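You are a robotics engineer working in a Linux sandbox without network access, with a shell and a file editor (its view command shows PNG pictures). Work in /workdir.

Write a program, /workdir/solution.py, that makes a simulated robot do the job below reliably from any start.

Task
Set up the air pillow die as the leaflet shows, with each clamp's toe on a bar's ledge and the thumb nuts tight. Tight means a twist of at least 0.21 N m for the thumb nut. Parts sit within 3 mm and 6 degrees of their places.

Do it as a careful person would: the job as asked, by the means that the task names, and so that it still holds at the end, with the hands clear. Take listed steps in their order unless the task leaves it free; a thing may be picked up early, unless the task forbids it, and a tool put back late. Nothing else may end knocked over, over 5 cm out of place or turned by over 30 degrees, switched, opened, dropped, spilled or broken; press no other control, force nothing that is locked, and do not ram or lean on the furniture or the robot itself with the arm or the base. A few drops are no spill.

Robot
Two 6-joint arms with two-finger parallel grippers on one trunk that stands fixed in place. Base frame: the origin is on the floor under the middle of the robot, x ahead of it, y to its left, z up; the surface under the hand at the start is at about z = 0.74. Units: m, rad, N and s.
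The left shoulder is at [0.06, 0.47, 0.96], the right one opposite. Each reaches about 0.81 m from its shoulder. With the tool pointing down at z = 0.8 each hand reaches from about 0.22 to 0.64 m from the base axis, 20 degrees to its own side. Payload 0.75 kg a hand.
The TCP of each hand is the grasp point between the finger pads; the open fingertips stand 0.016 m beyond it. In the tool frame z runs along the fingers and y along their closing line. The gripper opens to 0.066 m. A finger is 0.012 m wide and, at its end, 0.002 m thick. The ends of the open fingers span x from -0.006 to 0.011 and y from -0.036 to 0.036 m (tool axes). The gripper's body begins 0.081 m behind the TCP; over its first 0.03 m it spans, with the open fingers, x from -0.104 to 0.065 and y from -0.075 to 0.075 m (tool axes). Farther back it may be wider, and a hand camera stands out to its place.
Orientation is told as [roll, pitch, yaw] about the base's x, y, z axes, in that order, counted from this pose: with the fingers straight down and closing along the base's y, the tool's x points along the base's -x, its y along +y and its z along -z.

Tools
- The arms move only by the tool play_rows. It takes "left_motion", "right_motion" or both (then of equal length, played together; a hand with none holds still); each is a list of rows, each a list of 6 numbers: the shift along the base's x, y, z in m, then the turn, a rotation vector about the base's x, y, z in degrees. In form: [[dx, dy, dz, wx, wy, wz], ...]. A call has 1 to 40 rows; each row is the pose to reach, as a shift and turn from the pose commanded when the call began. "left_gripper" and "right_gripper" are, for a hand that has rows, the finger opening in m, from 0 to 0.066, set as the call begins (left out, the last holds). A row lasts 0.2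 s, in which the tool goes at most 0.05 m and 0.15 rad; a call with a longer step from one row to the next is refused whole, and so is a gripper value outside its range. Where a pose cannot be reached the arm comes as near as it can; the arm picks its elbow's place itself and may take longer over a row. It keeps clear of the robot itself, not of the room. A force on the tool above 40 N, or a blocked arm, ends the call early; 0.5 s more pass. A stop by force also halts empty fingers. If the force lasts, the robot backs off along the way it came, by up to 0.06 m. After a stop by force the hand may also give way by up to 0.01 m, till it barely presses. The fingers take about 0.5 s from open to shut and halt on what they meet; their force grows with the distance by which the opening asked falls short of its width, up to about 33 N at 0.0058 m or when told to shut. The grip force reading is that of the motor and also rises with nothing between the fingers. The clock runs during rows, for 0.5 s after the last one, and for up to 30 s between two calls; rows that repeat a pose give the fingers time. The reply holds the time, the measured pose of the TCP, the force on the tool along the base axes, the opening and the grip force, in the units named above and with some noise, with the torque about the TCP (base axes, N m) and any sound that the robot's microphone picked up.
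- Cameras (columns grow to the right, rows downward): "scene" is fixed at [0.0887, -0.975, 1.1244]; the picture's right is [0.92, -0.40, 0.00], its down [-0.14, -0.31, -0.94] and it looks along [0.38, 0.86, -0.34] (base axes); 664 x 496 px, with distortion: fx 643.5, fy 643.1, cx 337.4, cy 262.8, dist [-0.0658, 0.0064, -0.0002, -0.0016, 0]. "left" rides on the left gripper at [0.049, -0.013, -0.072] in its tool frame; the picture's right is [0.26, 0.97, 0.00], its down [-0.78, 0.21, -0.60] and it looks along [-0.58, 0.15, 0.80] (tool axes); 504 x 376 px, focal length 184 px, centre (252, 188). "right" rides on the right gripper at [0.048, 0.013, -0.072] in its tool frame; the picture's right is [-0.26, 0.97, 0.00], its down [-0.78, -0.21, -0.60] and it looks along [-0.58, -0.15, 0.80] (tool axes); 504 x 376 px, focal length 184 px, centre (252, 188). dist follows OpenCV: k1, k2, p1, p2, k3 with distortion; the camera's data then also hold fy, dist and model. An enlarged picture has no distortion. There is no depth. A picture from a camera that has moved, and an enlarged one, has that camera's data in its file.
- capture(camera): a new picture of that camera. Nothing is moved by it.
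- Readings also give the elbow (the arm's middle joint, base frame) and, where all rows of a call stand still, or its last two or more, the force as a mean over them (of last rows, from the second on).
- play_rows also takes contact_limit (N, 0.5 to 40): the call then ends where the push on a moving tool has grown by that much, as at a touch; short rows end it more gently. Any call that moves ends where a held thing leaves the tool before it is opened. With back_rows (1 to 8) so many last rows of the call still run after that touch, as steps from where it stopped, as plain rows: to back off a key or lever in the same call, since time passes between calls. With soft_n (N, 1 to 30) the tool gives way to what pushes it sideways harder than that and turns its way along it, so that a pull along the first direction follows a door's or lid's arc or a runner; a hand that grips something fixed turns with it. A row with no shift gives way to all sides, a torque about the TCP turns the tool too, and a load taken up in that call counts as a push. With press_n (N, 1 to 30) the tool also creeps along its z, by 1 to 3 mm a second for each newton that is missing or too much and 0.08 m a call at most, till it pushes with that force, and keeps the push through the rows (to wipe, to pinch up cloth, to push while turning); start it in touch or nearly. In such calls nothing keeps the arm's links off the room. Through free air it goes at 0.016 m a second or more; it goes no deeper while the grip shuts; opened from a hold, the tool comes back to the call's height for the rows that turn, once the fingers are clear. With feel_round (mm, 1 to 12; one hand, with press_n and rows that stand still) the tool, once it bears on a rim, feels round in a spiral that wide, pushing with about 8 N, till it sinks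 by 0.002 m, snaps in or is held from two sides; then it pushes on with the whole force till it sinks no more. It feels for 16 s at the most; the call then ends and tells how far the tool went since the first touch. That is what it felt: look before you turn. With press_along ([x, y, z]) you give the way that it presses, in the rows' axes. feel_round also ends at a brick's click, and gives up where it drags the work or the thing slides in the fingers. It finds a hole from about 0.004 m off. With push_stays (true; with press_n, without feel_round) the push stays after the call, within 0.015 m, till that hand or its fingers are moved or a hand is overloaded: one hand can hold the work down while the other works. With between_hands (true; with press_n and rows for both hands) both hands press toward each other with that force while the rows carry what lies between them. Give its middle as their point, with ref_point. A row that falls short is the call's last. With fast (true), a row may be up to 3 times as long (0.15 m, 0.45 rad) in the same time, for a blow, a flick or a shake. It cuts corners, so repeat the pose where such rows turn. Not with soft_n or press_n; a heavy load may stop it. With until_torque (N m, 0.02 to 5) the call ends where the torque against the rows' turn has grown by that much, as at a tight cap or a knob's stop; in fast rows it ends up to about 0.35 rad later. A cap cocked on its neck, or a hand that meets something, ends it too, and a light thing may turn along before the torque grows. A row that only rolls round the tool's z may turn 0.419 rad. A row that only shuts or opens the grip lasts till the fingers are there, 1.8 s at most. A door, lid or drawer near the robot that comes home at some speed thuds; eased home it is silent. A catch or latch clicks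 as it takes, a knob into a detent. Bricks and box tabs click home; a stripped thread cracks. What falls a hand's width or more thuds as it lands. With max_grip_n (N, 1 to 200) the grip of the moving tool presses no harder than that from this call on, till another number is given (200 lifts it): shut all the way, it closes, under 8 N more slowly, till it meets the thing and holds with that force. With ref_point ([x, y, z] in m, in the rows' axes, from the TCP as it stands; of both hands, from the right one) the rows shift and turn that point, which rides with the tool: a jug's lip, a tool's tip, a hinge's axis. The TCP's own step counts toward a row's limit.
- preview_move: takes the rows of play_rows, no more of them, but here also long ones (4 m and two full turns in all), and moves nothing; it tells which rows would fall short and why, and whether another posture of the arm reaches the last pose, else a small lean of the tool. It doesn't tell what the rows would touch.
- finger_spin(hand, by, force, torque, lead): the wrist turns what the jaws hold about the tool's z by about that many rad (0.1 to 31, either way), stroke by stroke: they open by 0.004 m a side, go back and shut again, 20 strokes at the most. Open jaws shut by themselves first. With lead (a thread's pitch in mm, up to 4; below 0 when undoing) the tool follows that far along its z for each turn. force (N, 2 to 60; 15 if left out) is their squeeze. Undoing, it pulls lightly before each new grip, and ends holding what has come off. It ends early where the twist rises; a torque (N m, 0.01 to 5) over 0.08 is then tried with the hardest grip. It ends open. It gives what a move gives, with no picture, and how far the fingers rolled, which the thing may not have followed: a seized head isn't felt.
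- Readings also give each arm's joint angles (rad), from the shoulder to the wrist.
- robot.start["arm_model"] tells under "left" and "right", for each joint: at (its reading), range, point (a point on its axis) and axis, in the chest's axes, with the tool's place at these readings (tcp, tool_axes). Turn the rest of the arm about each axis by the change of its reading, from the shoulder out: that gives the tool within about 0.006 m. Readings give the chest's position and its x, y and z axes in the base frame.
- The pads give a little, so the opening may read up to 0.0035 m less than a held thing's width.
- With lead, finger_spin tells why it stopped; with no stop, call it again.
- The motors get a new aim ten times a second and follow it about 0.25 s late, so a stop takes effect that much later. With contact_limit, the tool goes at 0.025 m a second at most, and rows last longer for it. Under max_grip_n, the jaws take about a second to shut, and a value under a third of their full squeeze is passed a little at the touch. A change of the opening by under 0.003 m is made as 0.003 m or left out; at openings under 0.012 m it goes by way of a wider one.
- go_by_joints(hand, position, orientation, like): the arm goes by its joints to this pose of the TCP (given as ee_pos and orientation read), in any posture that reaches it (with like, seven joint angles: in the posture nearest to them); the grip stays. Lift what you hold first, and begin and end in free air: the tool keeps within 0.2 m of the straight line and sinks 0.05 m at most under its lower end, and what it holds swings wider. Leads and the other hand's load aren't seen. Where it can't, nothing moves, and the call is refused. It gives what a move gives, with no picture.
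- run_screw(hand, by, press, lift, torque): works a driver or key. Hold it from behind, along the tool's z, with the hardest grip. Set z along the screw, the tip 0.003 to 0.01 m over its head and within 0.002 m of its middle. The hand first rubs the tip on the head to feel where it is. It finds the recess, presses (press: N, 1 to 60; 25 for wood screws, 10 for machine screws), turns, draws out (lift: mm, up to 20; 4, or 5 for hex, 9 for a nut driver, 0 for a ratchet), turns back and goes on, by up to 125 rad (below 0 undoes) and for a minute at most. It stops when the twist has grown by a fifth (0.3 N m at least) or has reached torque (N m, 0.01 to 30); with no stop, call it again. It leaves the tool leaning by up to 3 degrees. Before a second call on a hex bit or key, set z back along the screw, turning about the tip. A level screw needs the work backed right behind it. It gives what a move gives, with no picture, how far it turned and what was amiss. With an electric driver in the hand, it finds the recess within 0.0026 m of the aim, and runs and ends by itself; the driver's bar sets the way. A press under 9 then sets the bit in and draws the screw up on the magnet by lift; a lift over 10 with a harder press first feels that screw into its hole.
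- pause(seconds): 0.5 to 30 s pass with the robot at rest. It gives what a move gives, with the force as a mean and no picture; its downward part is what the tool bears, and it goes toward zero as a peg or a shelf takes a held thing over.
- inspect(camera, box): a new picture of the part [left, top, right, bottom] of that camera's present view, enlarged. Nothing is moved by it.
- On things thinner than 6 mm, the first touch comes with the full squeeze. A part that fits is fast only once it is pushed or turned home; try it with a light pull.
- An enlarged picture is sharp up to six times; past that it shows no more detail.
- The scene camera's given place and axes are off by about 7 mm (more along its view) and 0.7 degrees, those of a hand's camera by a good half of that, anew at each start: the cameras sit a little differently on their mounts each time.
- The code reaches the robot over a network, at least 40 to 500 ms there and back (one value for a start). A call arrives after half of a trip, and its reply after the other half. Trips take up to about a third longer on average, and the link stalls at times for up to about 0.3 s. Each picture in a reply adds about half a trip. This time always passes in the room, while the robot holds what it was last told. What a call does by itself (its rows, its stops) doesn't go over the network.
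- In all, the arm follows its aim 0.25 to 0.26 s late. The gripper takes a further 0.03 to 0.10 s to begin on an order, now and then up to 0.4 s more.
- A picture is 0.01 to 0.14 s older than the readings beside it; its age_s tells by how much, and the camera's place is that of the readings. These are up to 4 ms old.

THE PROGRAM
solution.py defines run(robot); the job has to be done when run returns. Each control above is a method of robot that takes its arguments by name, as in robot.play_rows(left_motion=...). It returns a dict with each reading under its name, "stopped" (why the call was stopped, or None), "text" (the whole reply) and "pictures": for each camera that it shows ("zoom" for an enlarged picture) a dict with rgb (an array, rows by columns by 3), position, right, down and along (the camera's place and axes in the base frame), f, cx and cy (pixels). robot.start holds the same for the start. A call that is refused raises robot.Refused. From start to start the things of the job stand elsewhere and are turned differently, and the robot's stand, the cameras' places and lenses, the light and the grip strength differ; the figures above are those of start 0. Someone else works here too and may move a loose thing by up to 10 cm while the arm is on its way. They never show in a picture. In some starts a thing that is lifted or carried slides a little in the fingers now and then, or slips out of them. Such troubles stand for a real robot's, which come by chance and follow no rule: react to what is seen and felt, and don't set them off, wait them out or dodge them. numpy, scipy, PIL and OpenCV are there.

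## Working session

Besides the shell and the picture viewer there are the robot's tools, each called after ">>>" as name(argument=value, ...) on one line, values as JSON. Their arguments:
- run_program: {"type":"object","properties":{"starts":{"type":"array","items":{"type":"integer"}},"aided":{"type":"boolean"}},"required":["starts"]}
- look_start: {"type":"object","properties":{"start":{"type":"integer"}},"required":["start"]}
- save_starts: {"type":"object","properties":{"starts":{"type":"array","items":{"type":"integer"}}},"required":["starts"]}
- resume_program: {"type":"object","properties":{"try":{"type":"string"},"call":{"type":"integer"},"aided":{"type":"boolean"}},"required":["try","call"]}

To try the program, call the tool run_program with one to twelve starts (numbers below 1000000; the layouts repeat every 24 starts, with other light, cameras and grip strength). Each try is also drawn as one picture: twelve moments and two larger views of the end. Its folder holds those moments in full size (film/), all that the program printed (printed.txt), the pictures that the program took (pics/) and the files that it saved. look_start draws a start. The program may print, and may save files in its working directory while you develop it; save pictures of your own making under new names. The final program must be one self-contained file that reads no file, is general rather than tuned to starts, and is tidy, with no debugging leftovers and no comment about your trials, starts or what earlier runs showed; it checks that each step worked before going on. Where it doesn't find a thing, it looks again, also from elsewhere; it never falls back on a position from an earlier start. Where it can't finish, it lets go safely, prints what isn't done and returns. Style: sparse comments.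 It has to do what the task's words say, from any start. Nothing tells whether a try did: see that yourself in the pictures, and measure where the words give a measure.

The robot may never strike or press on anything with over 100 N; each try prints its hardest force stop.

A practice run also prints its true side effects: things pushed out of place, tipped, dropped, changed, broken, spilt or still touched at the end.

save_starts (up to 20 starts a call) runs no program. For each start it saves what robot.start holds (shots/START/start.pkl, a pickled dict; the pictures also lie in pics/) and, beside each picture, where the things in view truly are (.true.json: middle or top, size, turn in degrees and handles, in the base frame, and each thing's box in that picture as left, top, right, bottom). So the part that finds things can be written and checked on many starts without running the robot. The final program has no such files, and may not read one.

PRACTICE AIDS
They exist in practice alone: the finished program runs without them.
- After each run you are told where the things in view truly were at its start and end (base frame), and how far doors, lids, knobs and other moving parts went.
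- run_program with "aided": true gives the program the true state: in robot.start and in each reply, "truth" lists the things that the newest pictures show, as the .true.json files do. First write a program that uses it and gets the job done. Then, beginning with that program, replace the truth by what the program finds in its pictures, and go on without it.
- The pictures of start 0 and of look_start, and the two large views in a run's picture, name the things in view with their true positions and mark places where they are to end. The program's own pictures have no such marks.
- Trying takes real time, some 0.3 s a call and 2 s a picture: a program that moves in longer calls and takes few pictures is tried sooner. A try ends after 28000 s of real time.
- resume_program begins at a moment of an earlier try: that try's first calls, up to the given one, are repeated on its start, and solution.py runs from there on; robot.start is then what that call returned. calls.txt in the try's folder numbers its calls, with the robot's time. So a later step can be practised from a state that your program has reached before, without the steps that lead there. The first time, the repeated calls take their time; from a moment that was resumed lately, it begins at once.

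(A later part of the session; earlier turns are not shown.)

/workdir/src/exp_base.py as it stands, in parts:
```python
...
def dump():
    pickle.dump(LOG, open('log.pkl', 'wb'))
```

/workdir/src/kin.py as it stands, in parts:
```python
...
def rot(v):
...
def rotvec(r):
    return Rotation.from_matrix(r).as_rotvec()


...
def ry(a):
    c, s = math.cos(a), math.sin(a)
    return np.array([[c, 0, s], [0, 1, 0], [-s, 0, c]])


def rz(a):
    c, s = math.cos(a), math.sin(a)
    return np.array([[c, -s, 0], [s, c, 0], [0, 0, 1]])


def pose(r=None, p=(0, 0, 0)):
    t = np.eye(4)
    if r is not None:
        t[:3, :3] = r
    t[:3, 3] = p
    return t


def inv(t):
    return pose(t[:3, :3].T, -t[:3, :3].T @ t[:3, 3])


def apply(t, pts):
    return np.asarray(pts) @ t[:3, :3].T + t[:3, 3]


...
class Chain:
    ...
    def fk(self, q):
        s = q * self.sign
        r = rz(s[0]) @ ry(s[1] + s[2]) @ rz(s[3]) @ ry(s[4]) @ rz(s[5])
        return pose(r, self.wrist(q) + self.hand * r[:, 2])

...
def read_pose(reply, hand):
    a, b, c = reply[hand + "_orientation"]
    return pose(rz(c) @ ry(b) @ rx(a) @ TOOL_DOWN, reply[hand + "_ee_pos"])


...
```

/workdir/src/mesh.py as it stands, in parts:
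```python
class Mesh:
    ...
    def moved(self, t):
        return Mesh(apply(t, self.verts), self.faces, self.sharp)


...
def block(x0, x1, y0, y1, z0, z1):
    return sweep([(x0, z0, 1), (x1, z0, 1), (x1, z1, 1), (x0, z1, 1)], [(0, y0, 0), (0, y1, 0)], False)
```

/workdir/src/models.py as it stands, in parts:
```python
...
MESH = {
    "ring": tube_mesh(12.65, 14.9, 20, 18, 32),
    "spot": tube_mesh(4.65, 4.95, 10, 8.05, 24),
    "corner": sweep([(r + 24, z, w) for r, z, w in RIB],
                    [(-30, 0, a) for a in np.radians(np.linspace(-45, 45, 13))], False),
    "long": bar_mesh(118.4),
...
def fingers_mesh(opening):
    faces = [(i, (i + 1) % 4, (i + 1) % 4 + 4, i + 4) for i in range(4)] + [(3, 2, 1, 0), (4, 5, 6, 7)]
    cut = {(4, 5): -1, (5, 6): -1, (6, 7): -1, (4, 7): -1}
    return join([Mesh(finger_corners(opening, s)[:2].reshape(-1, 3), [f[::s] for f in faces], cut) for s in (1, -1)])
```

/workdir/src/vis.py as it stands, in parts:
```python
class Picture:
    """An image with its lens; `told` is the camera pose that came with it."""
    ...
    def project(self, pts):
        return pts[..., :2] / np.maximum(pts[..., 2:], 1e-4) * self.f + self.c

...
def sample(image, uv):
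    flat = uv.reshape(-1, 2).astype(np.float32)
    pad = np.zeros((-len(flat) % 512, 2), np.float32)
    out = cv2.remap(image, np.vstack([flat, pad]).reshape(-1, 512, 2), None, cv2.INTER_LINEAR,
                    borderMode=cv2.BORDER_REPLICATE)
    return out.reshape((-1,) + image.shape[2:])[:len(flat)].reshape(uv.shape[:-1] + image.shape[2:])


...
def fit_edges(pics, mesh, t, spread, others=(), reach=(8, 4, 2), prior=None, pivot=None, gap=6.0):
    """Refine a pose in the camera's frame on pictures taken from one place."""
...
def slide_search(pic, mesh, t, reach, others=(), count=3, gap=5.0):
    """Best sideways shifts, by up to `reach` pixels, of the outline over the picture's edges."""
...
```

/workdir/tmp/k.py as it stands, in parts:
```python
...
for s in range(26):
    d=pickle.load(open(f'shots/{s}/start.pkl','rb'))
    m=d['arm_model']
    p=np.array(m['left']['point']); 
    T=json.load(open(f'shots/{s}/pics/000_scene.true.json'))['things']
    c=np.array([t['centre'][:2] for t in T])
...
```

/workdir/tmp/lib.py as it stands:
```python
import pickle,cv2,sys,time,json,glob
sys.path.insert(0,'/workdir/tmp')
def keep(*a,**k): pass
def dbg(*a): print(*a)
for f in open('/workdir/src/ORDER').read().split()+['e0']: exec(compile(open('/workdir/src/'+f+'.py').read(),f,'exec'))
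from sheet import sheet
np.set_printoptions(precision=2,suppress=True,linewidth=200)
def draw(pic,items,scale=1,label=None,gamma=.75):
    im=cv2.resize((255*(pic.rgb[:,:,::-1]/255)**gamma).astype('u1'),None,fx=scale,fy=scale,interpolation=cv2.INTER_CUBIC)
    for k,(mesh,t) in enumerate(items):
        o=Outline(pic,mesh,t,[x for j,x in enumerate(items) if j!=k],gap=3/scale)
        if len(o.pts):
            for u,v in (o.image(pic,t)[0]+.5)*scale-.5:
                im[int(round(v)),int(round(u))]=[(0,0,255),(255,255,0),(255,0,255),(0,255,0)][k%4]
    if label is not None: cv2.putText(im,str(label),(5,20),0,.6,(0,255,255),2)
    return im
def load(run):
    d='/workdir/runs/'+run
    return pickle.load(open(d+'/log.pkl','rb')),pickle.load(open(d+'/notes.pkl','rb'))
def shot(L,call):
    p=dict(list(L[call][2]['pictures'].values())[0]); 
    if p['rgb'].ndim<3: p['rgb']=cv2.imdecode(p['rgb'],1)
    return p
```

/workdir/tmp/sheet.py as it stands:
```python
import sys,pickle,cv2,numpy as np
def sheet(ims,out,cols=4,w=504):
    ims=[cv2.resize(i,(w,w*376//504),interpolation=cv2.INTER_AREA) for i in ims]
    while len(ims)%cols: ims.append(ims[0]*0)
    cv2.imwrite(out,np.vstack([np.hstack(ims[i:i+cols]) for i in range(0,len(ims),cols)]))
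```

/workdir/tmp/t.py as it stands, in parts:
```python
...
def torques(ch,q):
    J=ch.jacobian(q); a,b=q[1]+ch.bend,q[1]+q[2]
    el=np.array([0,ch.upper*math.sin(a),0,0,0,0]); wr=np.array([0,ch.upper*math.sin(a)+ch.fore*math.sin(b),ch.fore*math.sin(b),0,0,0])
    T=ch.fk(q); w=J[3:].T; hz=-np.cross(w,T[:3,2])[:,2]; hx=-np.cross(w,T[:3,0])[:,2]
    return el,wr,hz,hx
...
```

```bash
cd /workdir; cat > tmp/t3.py <<'E'
exec(open('/workdir/tmp/t.py').read().split("for mode in")[0])
D={}
for s in (1,9,2,17):
    L,N=load(f'012_start{s}')
    for n in N:
        if n['tag']=='follow':
            n['tq']=np.array(torques(CH[n['hand']],n['q'])); D.setdefault((s,n['hand']),[]).append(n)
for j in range(6):
    print('joint',j)
    for k,ns in D.items():
        ns=[n for n in ns if abs(n['goal'][j]-n['turn'][j])>.003 and n['way'][j]!=0]
        y=np.array([n['q'][j]-n['edge'][j] for n in ns])*1e3; w=np.array([n['way'][j] for n in ns]); tq=np.array([n['tq'][:,j] for n in ns])
        tau=9.8*tq[:,:3]@[.9,1.3,.07]; sm=np.array([n['n']==3 for n in ns])*1.
        X=np.c_[np.ones(len(y)),tau,w,w*abs(tau),w*sm,tq[:,3]]
        x=np.linalg.solve(X.T@X+1e-3*np.eye(6),X.T@y); r=y-X@x
        print('  ',k,len(y),'tau %.1f..%.1f'%(tau.min(),tau.max()),x,'sd small %.1f big %.1f'%(r[sm>0].std(),r[sm==0].std()))
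ns=sum(D.values(),[])
E=np.array([(CH[n['hand']].fk(n['q'])-CH[n['hand']].fk(n['goal']))[:3,3] for n in ns]); sm=np.array([n['n']==3 for n in ns])
print(E[sm].std(0)*1e3,E[~sm].std(0)*1e3)
E
python tmp/t3.py
```

```text
joint 0
   (1, 'left') 85 tau -0.0..0.0 [-1.04 -0.   -3.19 -0.   -0.42  0.  ] sd small 1.6 big 1.5
   (1, 'right') 81 tau -0.0..0.0 [-0.15  0.   -2.   -0.   -0.74  0.  ] sd small 1.5 big 1.1
   (9, 'left') 74 tau -0.0..0.0 [-0.35  0.   -1.83  0.    0.06  0.  ] sd small 1.1 big 1.3
   (9, 'right') 79 tau -0.0..0.0 [ 0.73 -0.   -2.02  0.    0.2   0.  ] sd small 1.4 big 1.7
   (2, 'left') 78 tau -0.0..0.0 [-0.11  0.   -2.47  0.   -0.6   0.  ] sd small 1.1 big 1.2
   (2, 'right') 83 tau -0.0..0.0 [-0.97 -0.   -2.62 -0.   -0.05 -0.  ] sd small 1.1 big 1.1
   (17, 'left') 83 tau -0.0..0.0 [ 0.6  -0.   -2.76  0.   -0.37  0.  ] sd small 1.2 big 1.3
   (17, 'right') 68 tau -0.0..0.0 [ 0.38  0.   -2.71  0.   -0.07  0.  ] sd small 1.1 big 1.1
joint 1
   (1, 'left') 93 tau 2.8..9.6 [ 2.4   2.24 -3.27 -1.53  0.16 -0.42] sd small 2.0 big 1.8
   (1, 'right') 87 tau 3.3..10.0 [ 2.88  2.16 -3.49 -1.38 -0.13  0.04] sd small 2.4 big 2.9
   (9, 'left') 83 tau 3.3..10.5 [-0.53  2.58 -8.51 -0.81  0.33 -0.83] sd small 3.1 big 2.6
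   (9, 'right') 85 tau 3.3..10.3 [ 3.74  2.13 -2.67 -1.53  0.28  1.26] sd small 3.4 big 3.6
   (2, 'left') 83 tau 3.2..9.9 [ 1.25  2.26 -4.81 -1.22 -0.53 -0.91] sd small 2.4 big 3.1
   (2, 'right') 86 tau 3.3..10.2 [ 3.66  2.09 -4.42 -1.38  0.71  0.16] sd small 2.4 big 2.3
   (17, 'left') 87 tau 3.3..10.3 [ 0.09  2.47 -4.45 -1.41  0.69 -0.85] sd small 2.6 big 2.5
   (17, 'right') 83 tau 3.3..10.4 [ 4.61  1.91 -2.51 -1.38 -1.52  0.83] sd small 2.5 big 3.3
joint 2
   (1, 'left') 94 tau 2.8..3.9 [  6.91  -0.15 -14.12   1.45   0.49   1.18] sd small 2.9 big 3.1
   (1, 'right') 88 tau 3.4..4.2 [ -4.63   3.51 -12.2    1.77  -0.02  -0.24] sd small 3.2 big 4.2
   (9, 'left') 88 tau 3.0..4.1 [13.55 -1.67 -3.8   0.18 -0.69  2.85] sd small 7.5 big 5.3
   (9, 'right') 85 tau 2.8..4.0 [  8.11  -0.33 -23.46   4.62   1.19  -2.47] sd small 5.4 big 6.6
   (2, 'left') 89 tau 3.4..4.1 [-16.07   6.5  -30.11   5.95  -0.03  -0.47] sd small 2.9 big 5.0
   (2, 'right') 85 tau 2.7..4.0 [ 1.43  1.59 -7.12 -0.49  1.49 -0.49] sd small 3.4 big 3.9
   (17, 'left') 90 tau 3.2..4.2 [ -8.66   4.62 -16.63   2.6    1.67   1.5 ] sd small 4.0 big 3.5
   (17, 'right') 83 tau 3.2..4.1 [  0.67   2.13 -14.09   2.38  -0.82  -0.91] sd small 4.0 big 5.2
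joint 3
   (1, 'left') 77 tau -0.3..0.3 [-0.22 15.29 -2.35  0.11 -2.11 -1.15] sd small 5.4 big 3.3
   (1, 'right') 76 tau -0.3..0.3 [-0.4   6.78 -2.14 -5.58 -1.28 -0.3 ] sd small 2.1 big 2.5
   (9, 'left') 77 tau -0.4..0.2 [-0.09 14.58 -1.19 -8.45 -0.89  0.21] sd small 3.3 big 2.9
   (9, 'right') 73 tau -0.2..0.4 [-0.15 10.2  -2.35  1.01 -1.42 -0.46] sd small 5.6 big 3.5
   (2, 'left') 79 tau -0.2..0.4 [-0.04 15.94 -3.58  6.14 -0.97  0.55] sd small 2.6 big 3.3
   (2, 'right') 82 tau -0.2..0.4 [-0.51  8.03 -1.19 -6.84  0.8  -0.63] sd small 5.3 big 2.8
   (17, 'left') 79 tau -0.3..0.3 [ 0.09 17.79 -2.89  2.22 -1.19 -2.16] sd small 3.7 big 3.2
   (17, 'right') 72 tau -0.3..0.4 [-0.75  9.53 -2.52 -1.81  0.3  -0.18] sd small 3.1 big 3.3
joint 4
   (1, 'left') 92 tau -0.1..0.4 [ 0.31  9.22 -0.79 -5.47  0.49 -1.57] sd small 2.9 big 3.3
   (1, 'right') 87 tau -0.0..0.4 [ 0.3   2.12 -3.46  3.94 -0.27  0.39] sd small 3.3 big 3.3
   (9, 'left') 85 tau -0.1..0.4 [ 0.75  0.99 -1.09  6.83  0.83 -1.92] sd small 4.8 big 4.1
   (9, 'right') 87 tau -0.1..0.4 [-0.15  8.83  3.37 -7.76  1.31  0.4 ] sd small 4.7 big 5.7
   (2, 'left') 88 tau -0.0..0.4 [ 0.68  9.49 -0.87  9.18 -1.03  0.56] sd small 4.0 big 4.7
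   (2, 'right') 87 tau -0.1..0.5 [ 0.03  4.52 -1.69  5.09  0.95  0.43] sd small 4.2 big 4.6
   (17, 'left') 85 tau -0.0..0.4 [-0.57  5.11 -1.02  1.73  0.99 -3.18] sd small 3.8 big 3.4
   (17, 'right') 83 tau -0.0..0.4 [ -0.33   1.44  -0.63 -12.78   0.78   1.49] sd small 3.5 big 4.2
joint 5
   (1, 'left') 93 tau -0.0..0.0 [-0.94  0.02 -4.93 -0.01 -1.12  1.  ] sd small 5.9 big 4.2
   (1, 'right') 88 tau -0.0..0.0 [-0.01 -0.   -2.26 -0.01  0.15 -2.09] sd small 3.0 big 2.9
   (9, 'left') 86 tau -0.0..0.0 [-0.07  0.01 -0.81 -0.01  0.31 -3.37] sd small 2.5 big 3.9
   (9, 'right') 86 tau -0.0..0.0 [-0.12  0.01 -3.96 -0.03  1.1  -1.37] sd small 5.8 big 4.1
   (2, 'left') 90 tau -0.0..0.0 [-0.35  0.01 -1.7  -0.   -0.78 -6.37] sd small 3.2 big 3.7
   (2, 'right') 88 tau -0.0..0.0 [-0.63 -0.02 -3.28 -0.01  0.97  0.48] sd small 6.1 big 3.5
   (17, 'left') 82 tau -0.0..0.0 [ 0.18  0.   -3.69 -0.01  1.21  0.87] sd small 4.8 big 3.9
   (17, 'right') 83 tau -0.0..0.0 [ 0.92  0.01 -0.75  0.02 -0.92 -0.06] sd small 3.4 big 3.4
[0.78 0.79 2.15] [0.84 0.85 2.36]
```

```bash
cd /workdir; cat > tmp/t.py <<'E'
exec(open('/workdir/tmp/lib.py').read())
L=pickle.load(open('runs/007_start0/log.pkl','rb'))
G=[l for l in L if l['kind']=='pic' and l['tag']=='grip' and l['box'] is not None]
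ims=[];TT=[]
for a,b in zip(G[::2],G[1::2]):
    pa,pb=Picture(a['pic']),Picture(b['pic']); t=inv(pa.told)@read_pose(a['r'],'right'); m=fingers_mesh(.066)
    best=max((fit_edges([pb],m,t1,[.01]*3+[.04]*3,reach=(16,8,4,2)) for s,t1 in slide_search(pb,m,t,120)),key=lambda f:f.score)
    t=best.t; print(best.score); TT.append((pa,t))
    im=cv2.resize((255*(pa.rgb[:,:,::-1]/255)**.55).astype('u1'),None,fx=1.5,fy=1.5)
    def P(x): return tuple(np.round((pa.project(apply(t,np.array(x)/1000))+.5)*1.5-.5).astype(int))
    for z in range(0,-221,-20):
        if len(ims)<2:
            cv2.line(im,P([-140,0,z]),P([100,0,z]),(0,0,255) if z%100==0 else (255,200,0),1)
        else: cv2.line(im,P([0,-100,z]),P([0,100,z]),(0,0,255) if z%100==0 else (255,200,0),1)
    for x in range(-140,101,20):
        if len(ims)<2: cv2.line(im,P([x,0,0]),P([x,0,-220]),(0,0,255) if x%100==0 else (255,200,0),1)
        elif x>=-100: cv2.line(im,P([0,x,0]),P([0,x,-220]),(0,0,255) if x%100==0 else (255,200,0),1)
    ims.append(im)
cv2.imwrite('tmp/a.png',np.vstack([np.hstack(ims[:2]),np.hstack(ims[2:])]))
E
python tmp/t.py
```

```text
0.8726657197069169
0.6798275914345654
0.9033087569161593
0.8498189773468166
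```

View /workdir/tmp/a.png

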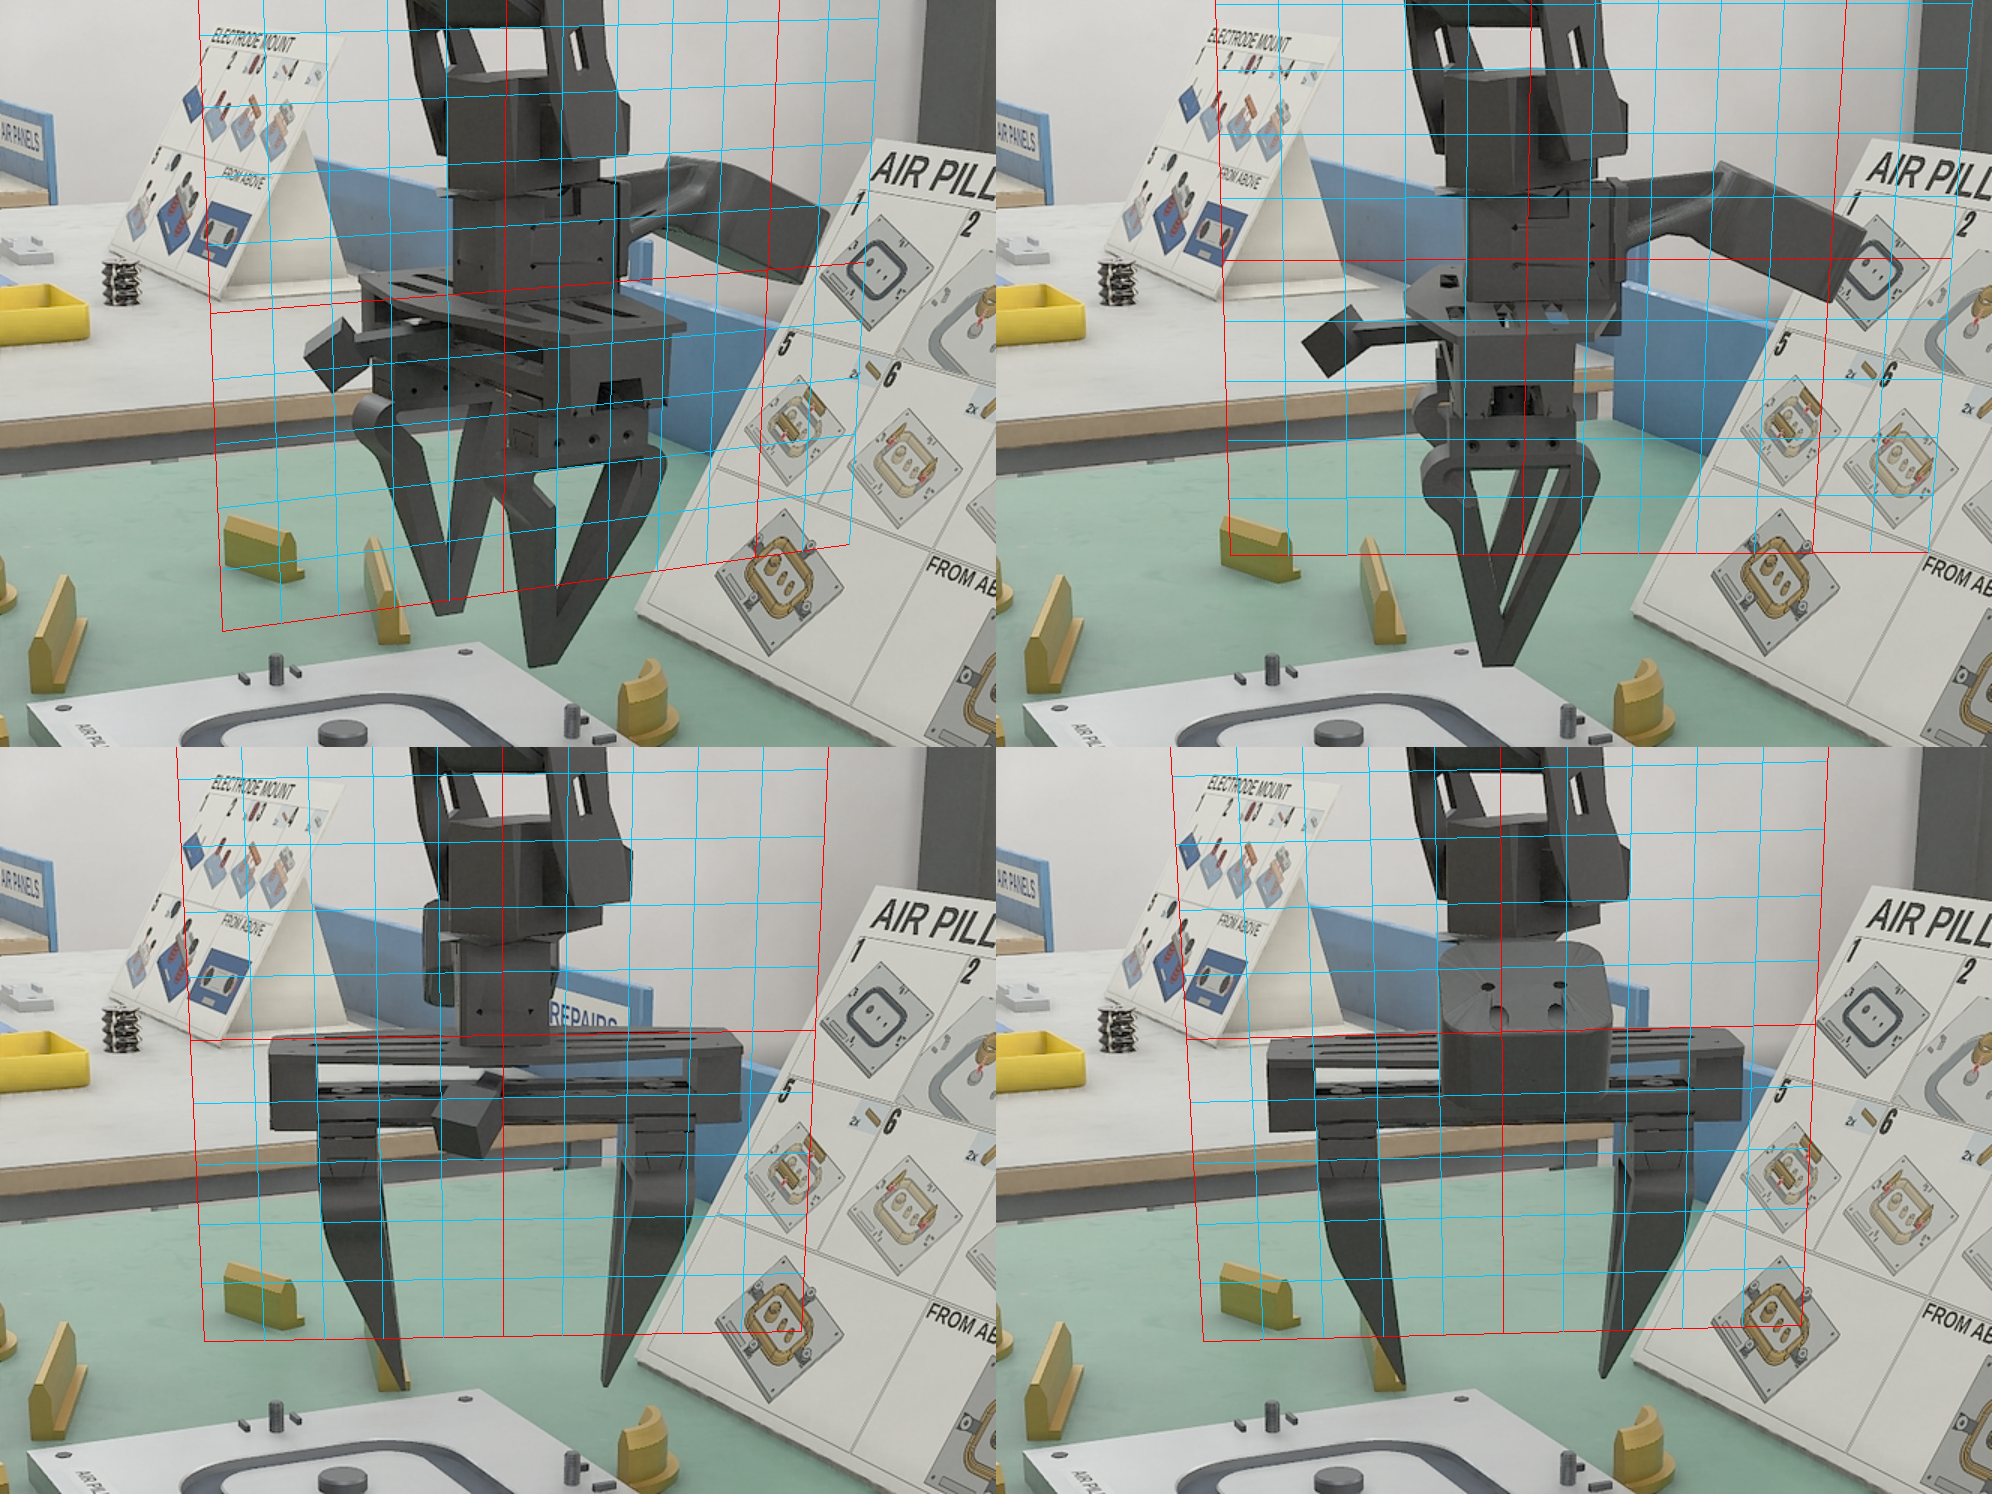

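```bash
cd /workdir; cat > tmp/t.py <<'E'
exec(open('/workdir/tmp/lib.py').read())
PL=pickle.load(open('tmp/plates.pkl','rb')); ims=[]; res={}
for s in range(24):
    st=pickle.load(open(f'shots/{s}/start.pkl','rb')); pic=Picture(st['pictures']['scene'])
    T=json.load(open(f'shots/{s}/pics/000_scene.true.json'))['things']
    X=np.array([t['centre'] for t in T]); U=np.array([[(t['box'][0]+t['box'][2])/2-.5,(t['box'][1]+t['box'][3])/2-.5] for t in T])
    p=st['pictures']['scene']; K=np.array([[p['f'],0,pic.c[0]],[0,p['fy'],pic.c[1]],[0,0,1]]); U=cv2.undistortPoints(U[:,None],K,np.array(p['dist']))[:,0]*pic.f+pic.c
    from scipy.optimize import least_squares
    o=least_squares(lambda x:np.r_[(pic.project(apply(inv(pic.told@pose(rot(x[3:]),x[:3])),X))-U).ravel(),x/.012],np.zeros(6),loss='soft_l1')
    cam=pic.told@pose(rot(o.x[3:]),o.x[:3])
    t=inv(pic.told)@pose(None,(PL[s][0],PL[s][1],.756)); f=fit_edges([pic],MESH['plate'],t,[.05]*3+[.03]*3)
    w=cam@f.t; e=cam[:3,3]; c=e+(w[:3,3]-e)*(.756-e[2])/(w[:3,3]-e)[2]
    D=min(math.hypot(c[0]+.102-.06,c[1]-y) for y in (.47,-.47))
    print(s,'%.2f'%f.score,c*1000,'D %.3f'%D, (o.x*1e3).round())
    res[s]=dict(C=c,cam=cam,things=T)
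    gx,gy=np.meshgrid(np.arange(1.0,.15,-.002),np.arange(.65,-.65,-.002),indexing='ij')
    im=sample(pic.rgb,pic.project(apply(inv(cam),np.stack([gx,gy,gx*0+.74],-1))))[:,:,::-1].copy()
    for dx in (.125,.2,.25): cv2.line(im,(0,int((1-c[0]-dx)/.002)),(650,int((1-c[0]-dx)/.002)),(0,0,255),1)
    cv2.putText(im,str(s),(5,25),0,1,(0,255,255),2); ims.append(im)
pickle.dump(res,open('tmp/layouts.pkl','wb'))
sheet(ims[:16],'tmp/a.png',4)
E
python tmp/t.py
```

```text
0 0.82 [470.88 -47.55 756.  ] D 0.664 [  2. -11.  20.  -1. -12.  -1.]
1 0.75 [420.22 100.33 756.  ] D 0.592 [ 2. -3.  0. -2. -7. -1.]
2 0.68 [520.71  -3.93 756.  ] D 0.731 [-1. -5.  7. -2. -9.  5.]
3 0.26 [520.61  -1.28 756.  ] D 0.732 [ -1.   1.   7. -22.  -3.  -9.]
4 0.80 [ 420.68 -102.68  756.  ] D 0.591 [  3.  -7.  -1. -11. -10.  -4.]
5 0.75 [520.03  48.14 756.  ] D 0.703 [  7.  -2.   5.   0. -11. -18.]
6 0.76 [521.88  97.74 756.  ] D 0.676 [-6. -7. -2. -6.  5.  3.]
7 0.80 [470.3  -49.93 756.  ] D 0.663 [ -2.   0. -13.  -7.  -1.  12.]
8 0.78 [470.22  46.55 756.  ] D 0.665 [-2. -9.  3.  2. -5.  3.]
9 0.72 [571.   52.4 756. ] D 0.742 [ -0.  -5.   0.   8.  -2. -11.]
10 0.81 [470.01   1.78 756.  ] D 0.694 [  4.   2.  -3. -16.  -6.   5.]
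11 0.73 [421.24  97.22 756.  ] D 0.595 [  3. -11.  -2.  -9.  -4.   4.]
12 0.78 [520.5  -48.09 756.  ] D 0.703 [-9. -2.  8. -6. -1.  3.]
13 0.73 [521.14  -3.63 756.  ] D 0.731 [ -0.  -9.  -2. -14.  -5.   6.]
14 0.79 [470.73 -97.82 756.  ] D 0.634 [ 3.  3.  8.  2. -4.  3.]
15 0.72 [470.58  -4.67 756.  ] D 0.692 [ 3. -2. 17. -5. -8. -1.]
16 0.69 [470.48  47.89 756.  ] D 0.664 [ -0.  -5.   0. -13.   4. -11.]
17 0.80 [569.85 -50.13 756.  ] D 0.742 [ 4.  1. -6. -6.  0.  2.]
18 0.80 [421.11 -97.58 756.  ] D 0.594 [-3. -2.  9. 15. -3.  8.]
19 0.78 [420.55  52.61 756.  ] D 0.623 [ 1.  6.  1.  1.  3. -5.]Traceback (most recent call last):
  File "/workdir/tmp/t.py", line 6, in <module>
    X=np.array([t['centre'] for t in T]); U=np.array([[(t['box'][0]+t['box'][2])/2-.5,(t['box'][1]+t['box'][3])/2-.5] for t in T])
                                                        ~^^^^^^^
KeyError: 'box'
```

View /workdir/tmp/a.png

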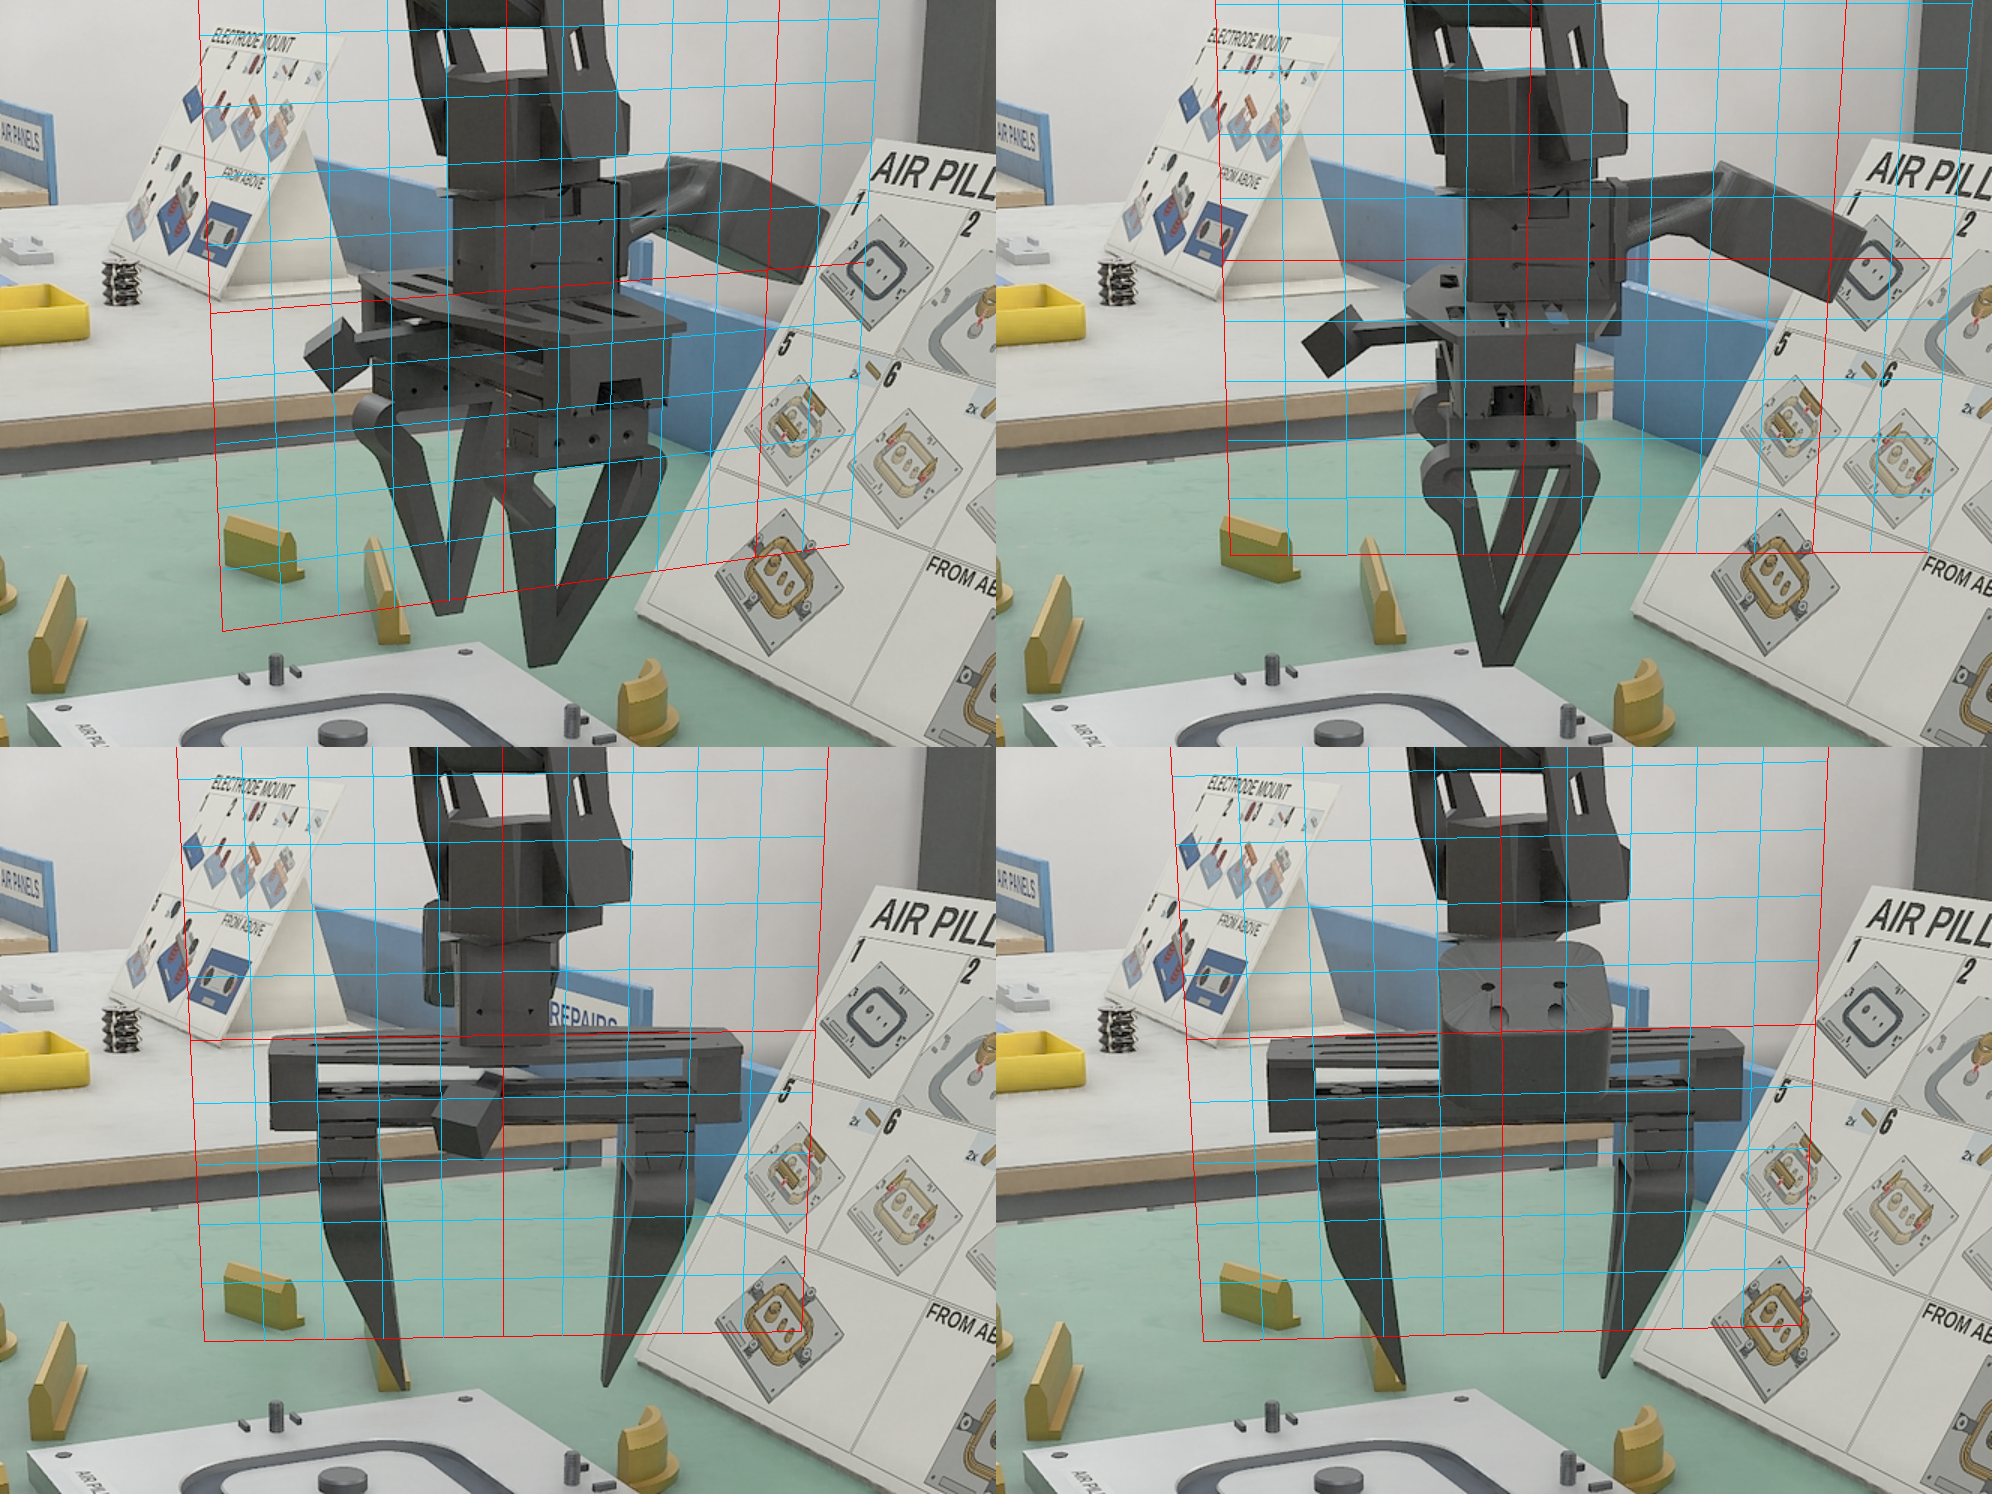

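```bash
cd /workdir; sed -i "s/X=np.array(\[t\['centre'\] for t in T\]); U=np.array(\[\[\(.*\)for t in T\])/X=np.array([t['centre'] for t in T if 'box' in t]); U=np.array([[\1for t in T if 'box' in t])/" tmp/t.py; python tmp/t.py | tail -4
```

```text
20 0.86 [521.32   2.38 756.  ] D 0.732 [ -5.  -2.  -6.   8. -10.  -1.]
21 0.83 [470.65 -48.8  756.  ] D 0.663 [ 0. -3. 18. -3. -7.  5.]
22 0.73 [520.76 -52.01 756.  ] D 0.701 [ -2.  -6.   9. -15.   0.   1.]
23 0.86 [420.91 -97.45 756.  ] D 0.594 [-3.  4.  0.  4.  5.  0.]
```

View /workdir/tmp/a.png

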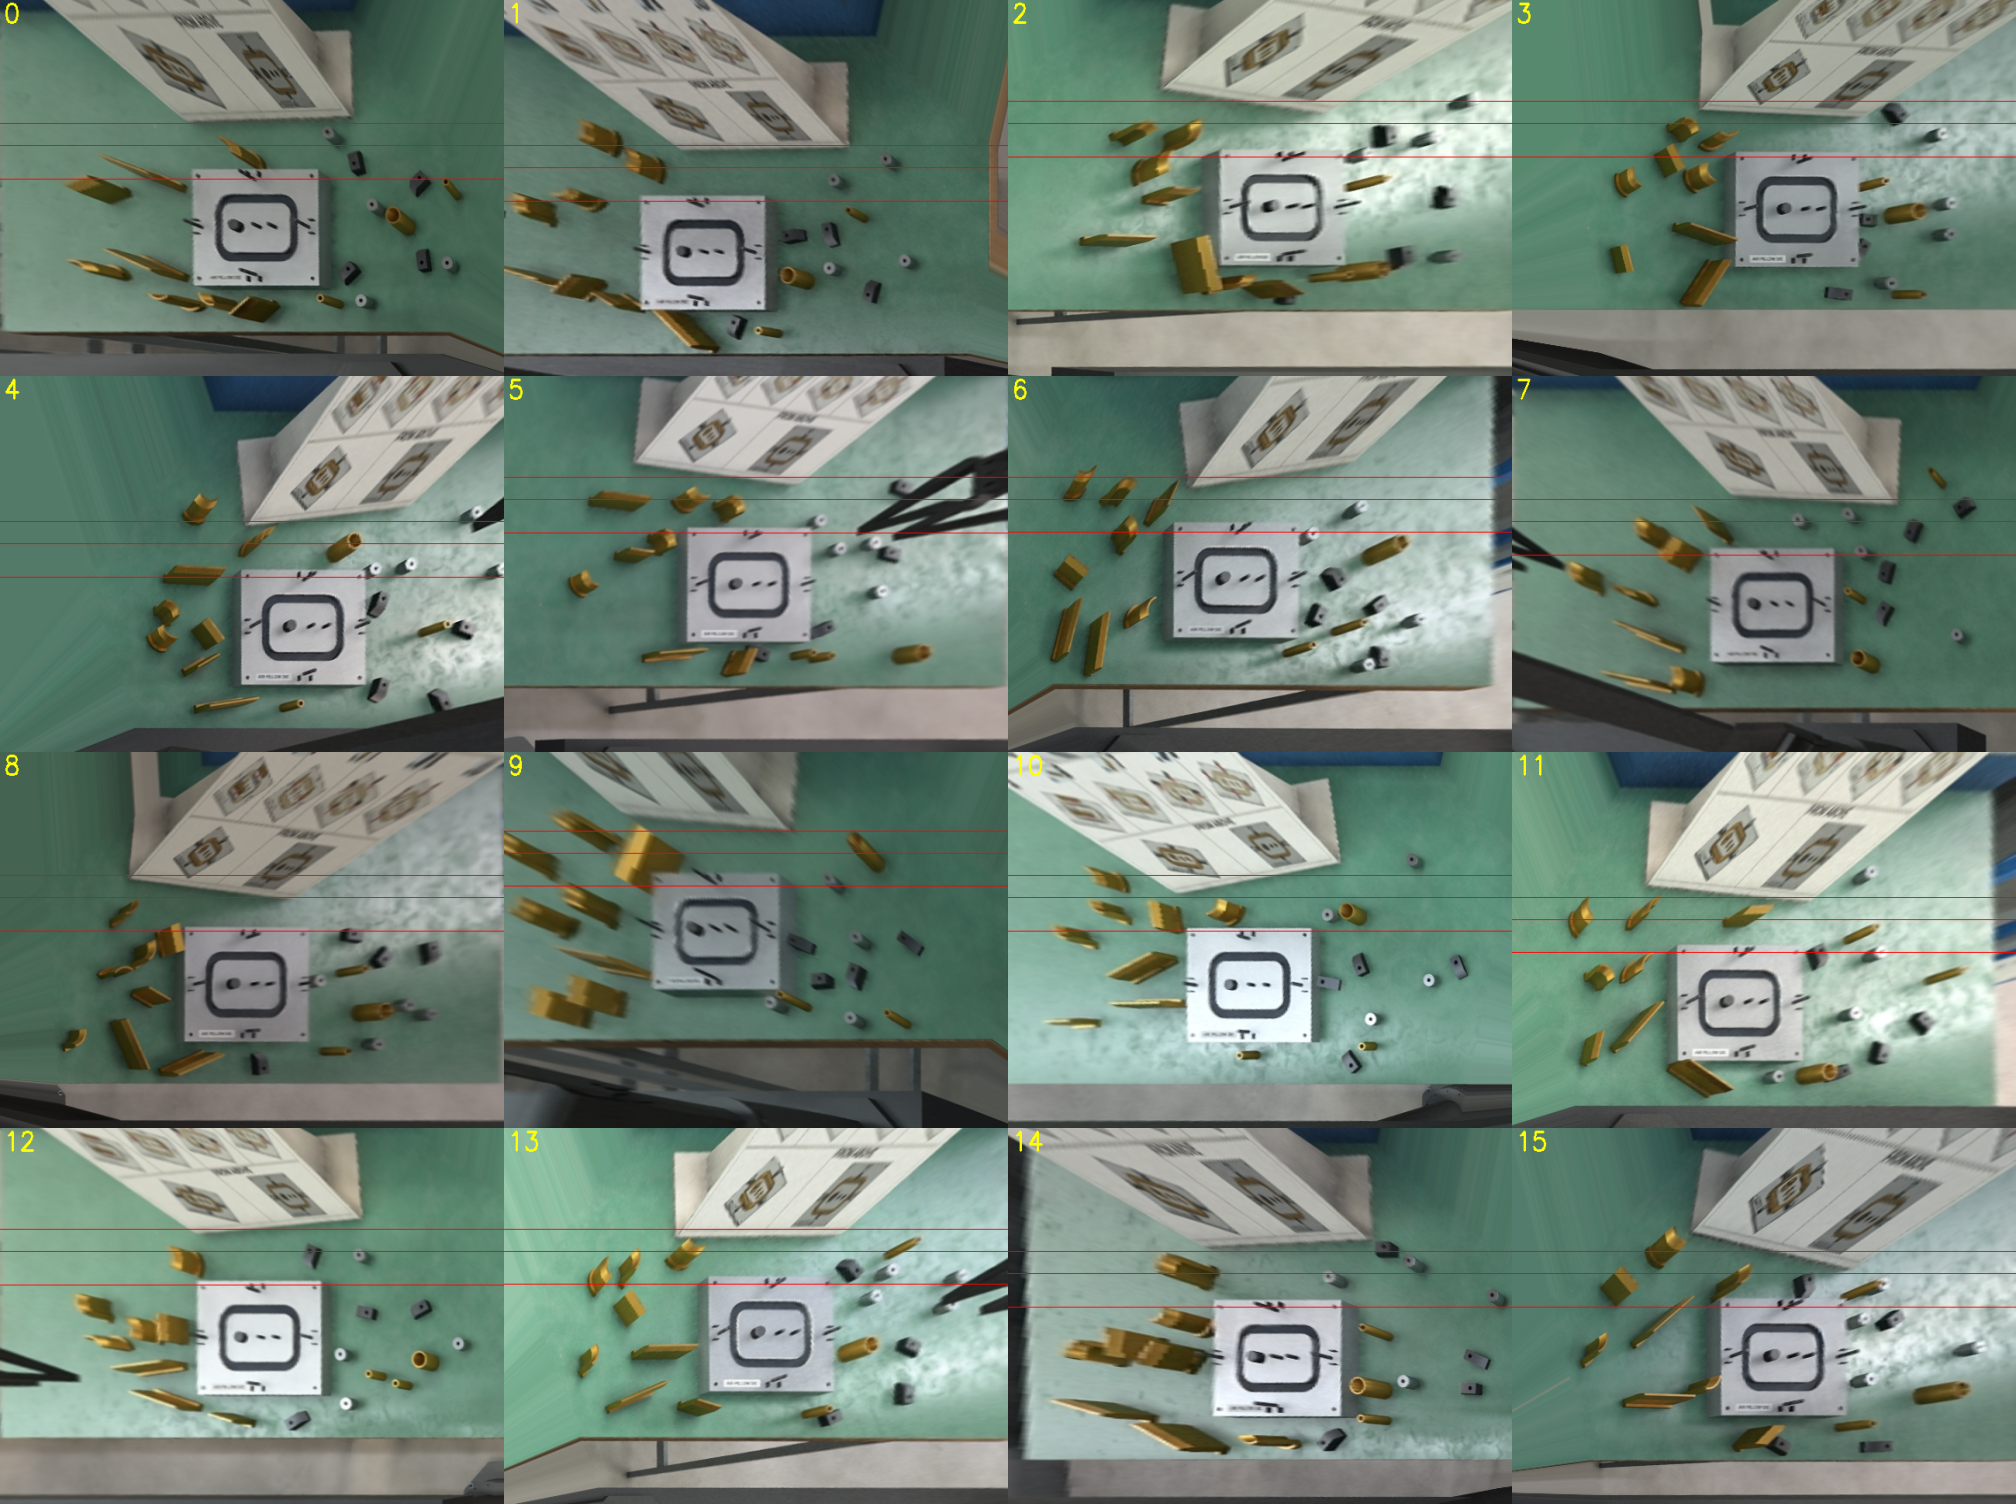

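```bash
cd /workdir; cat > tmp/t.py <<'E'
exec(open('/workdir/tmp/lib.py').read()); exec(open('/workdir/tmp/ba.py').read())
R=pickle.load(open('tmp/layouts.pkl','rb'))
def board(p): return block(0,3,-p['w']/2,p['w']/2,0,p['h']).moved(pose(ry(math.radians(p['a']))))
p=dict(w=420,h=297,a=30)
ims=[]
for s in (0,1,2,4,5,7,9,10):
    st=pickle.load(open(f'shots/{s}/start.pkl','rb')); pic=Picture(st['pictures']['scene']); cam=R[s]['cam']; C=R[s]['C']
    best=None
    for a in (22,28,34):
      m=board(dict(p,a=a))
      for y in (-.1,0,.1):
        for yaw in (-.15,0,.15):
          for sc,t in slide_search(pic,m,inv(cam)@pose(rz(yaw),(C[0]+.25,C[1]+y,.74)),30,count=1):
            f=fit_edges([pic],m,t,[.04]*3+[.1]*3,reach=(12,8,4,2))
            if best is None or f.score>best[0].score: best=f,m,a
    f,m,a=best; w=cam@f.t
    print(s,a,'%.2f'%f.score,(w[:3,3]-C)*1e3,np.degrees(rotvec(w[:3,:3])))
    ims.append(draw(pic,[(m,f.t)]))
sheet(ims,'tmp/a.png',3,664)
E
python tmp/t.py
```

```text
0 34 0.75 [242.61 -18.69  -4.01] [-0.18 -4.08  0.8 ]
1 34 0.77 [ 233.13 -142.71   -4.23] [-0.15 -4.06  0.61]
2 28 0.71 [298.31 -62.34 -51.01] [ -1.67   2.49 -11.13]
4 28 0.75 [248.51 -70.66  -3.65] [0.3  2.24 6.7 ]
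5 28 0.82 [243.51  82.99   1.08] [ 0.46  1.97 -6.22]
7 34 0.67 [311.26   7.44 -68.45] [ 3.02 -4.98  0.13]
9 22 0.82 [247.98  43.11  -4.48] [ 0.22  8.14 -5.33]
10 22 0.79 [236.74 -17.11  -2.85] [-0.9   7.95  8.99]
```

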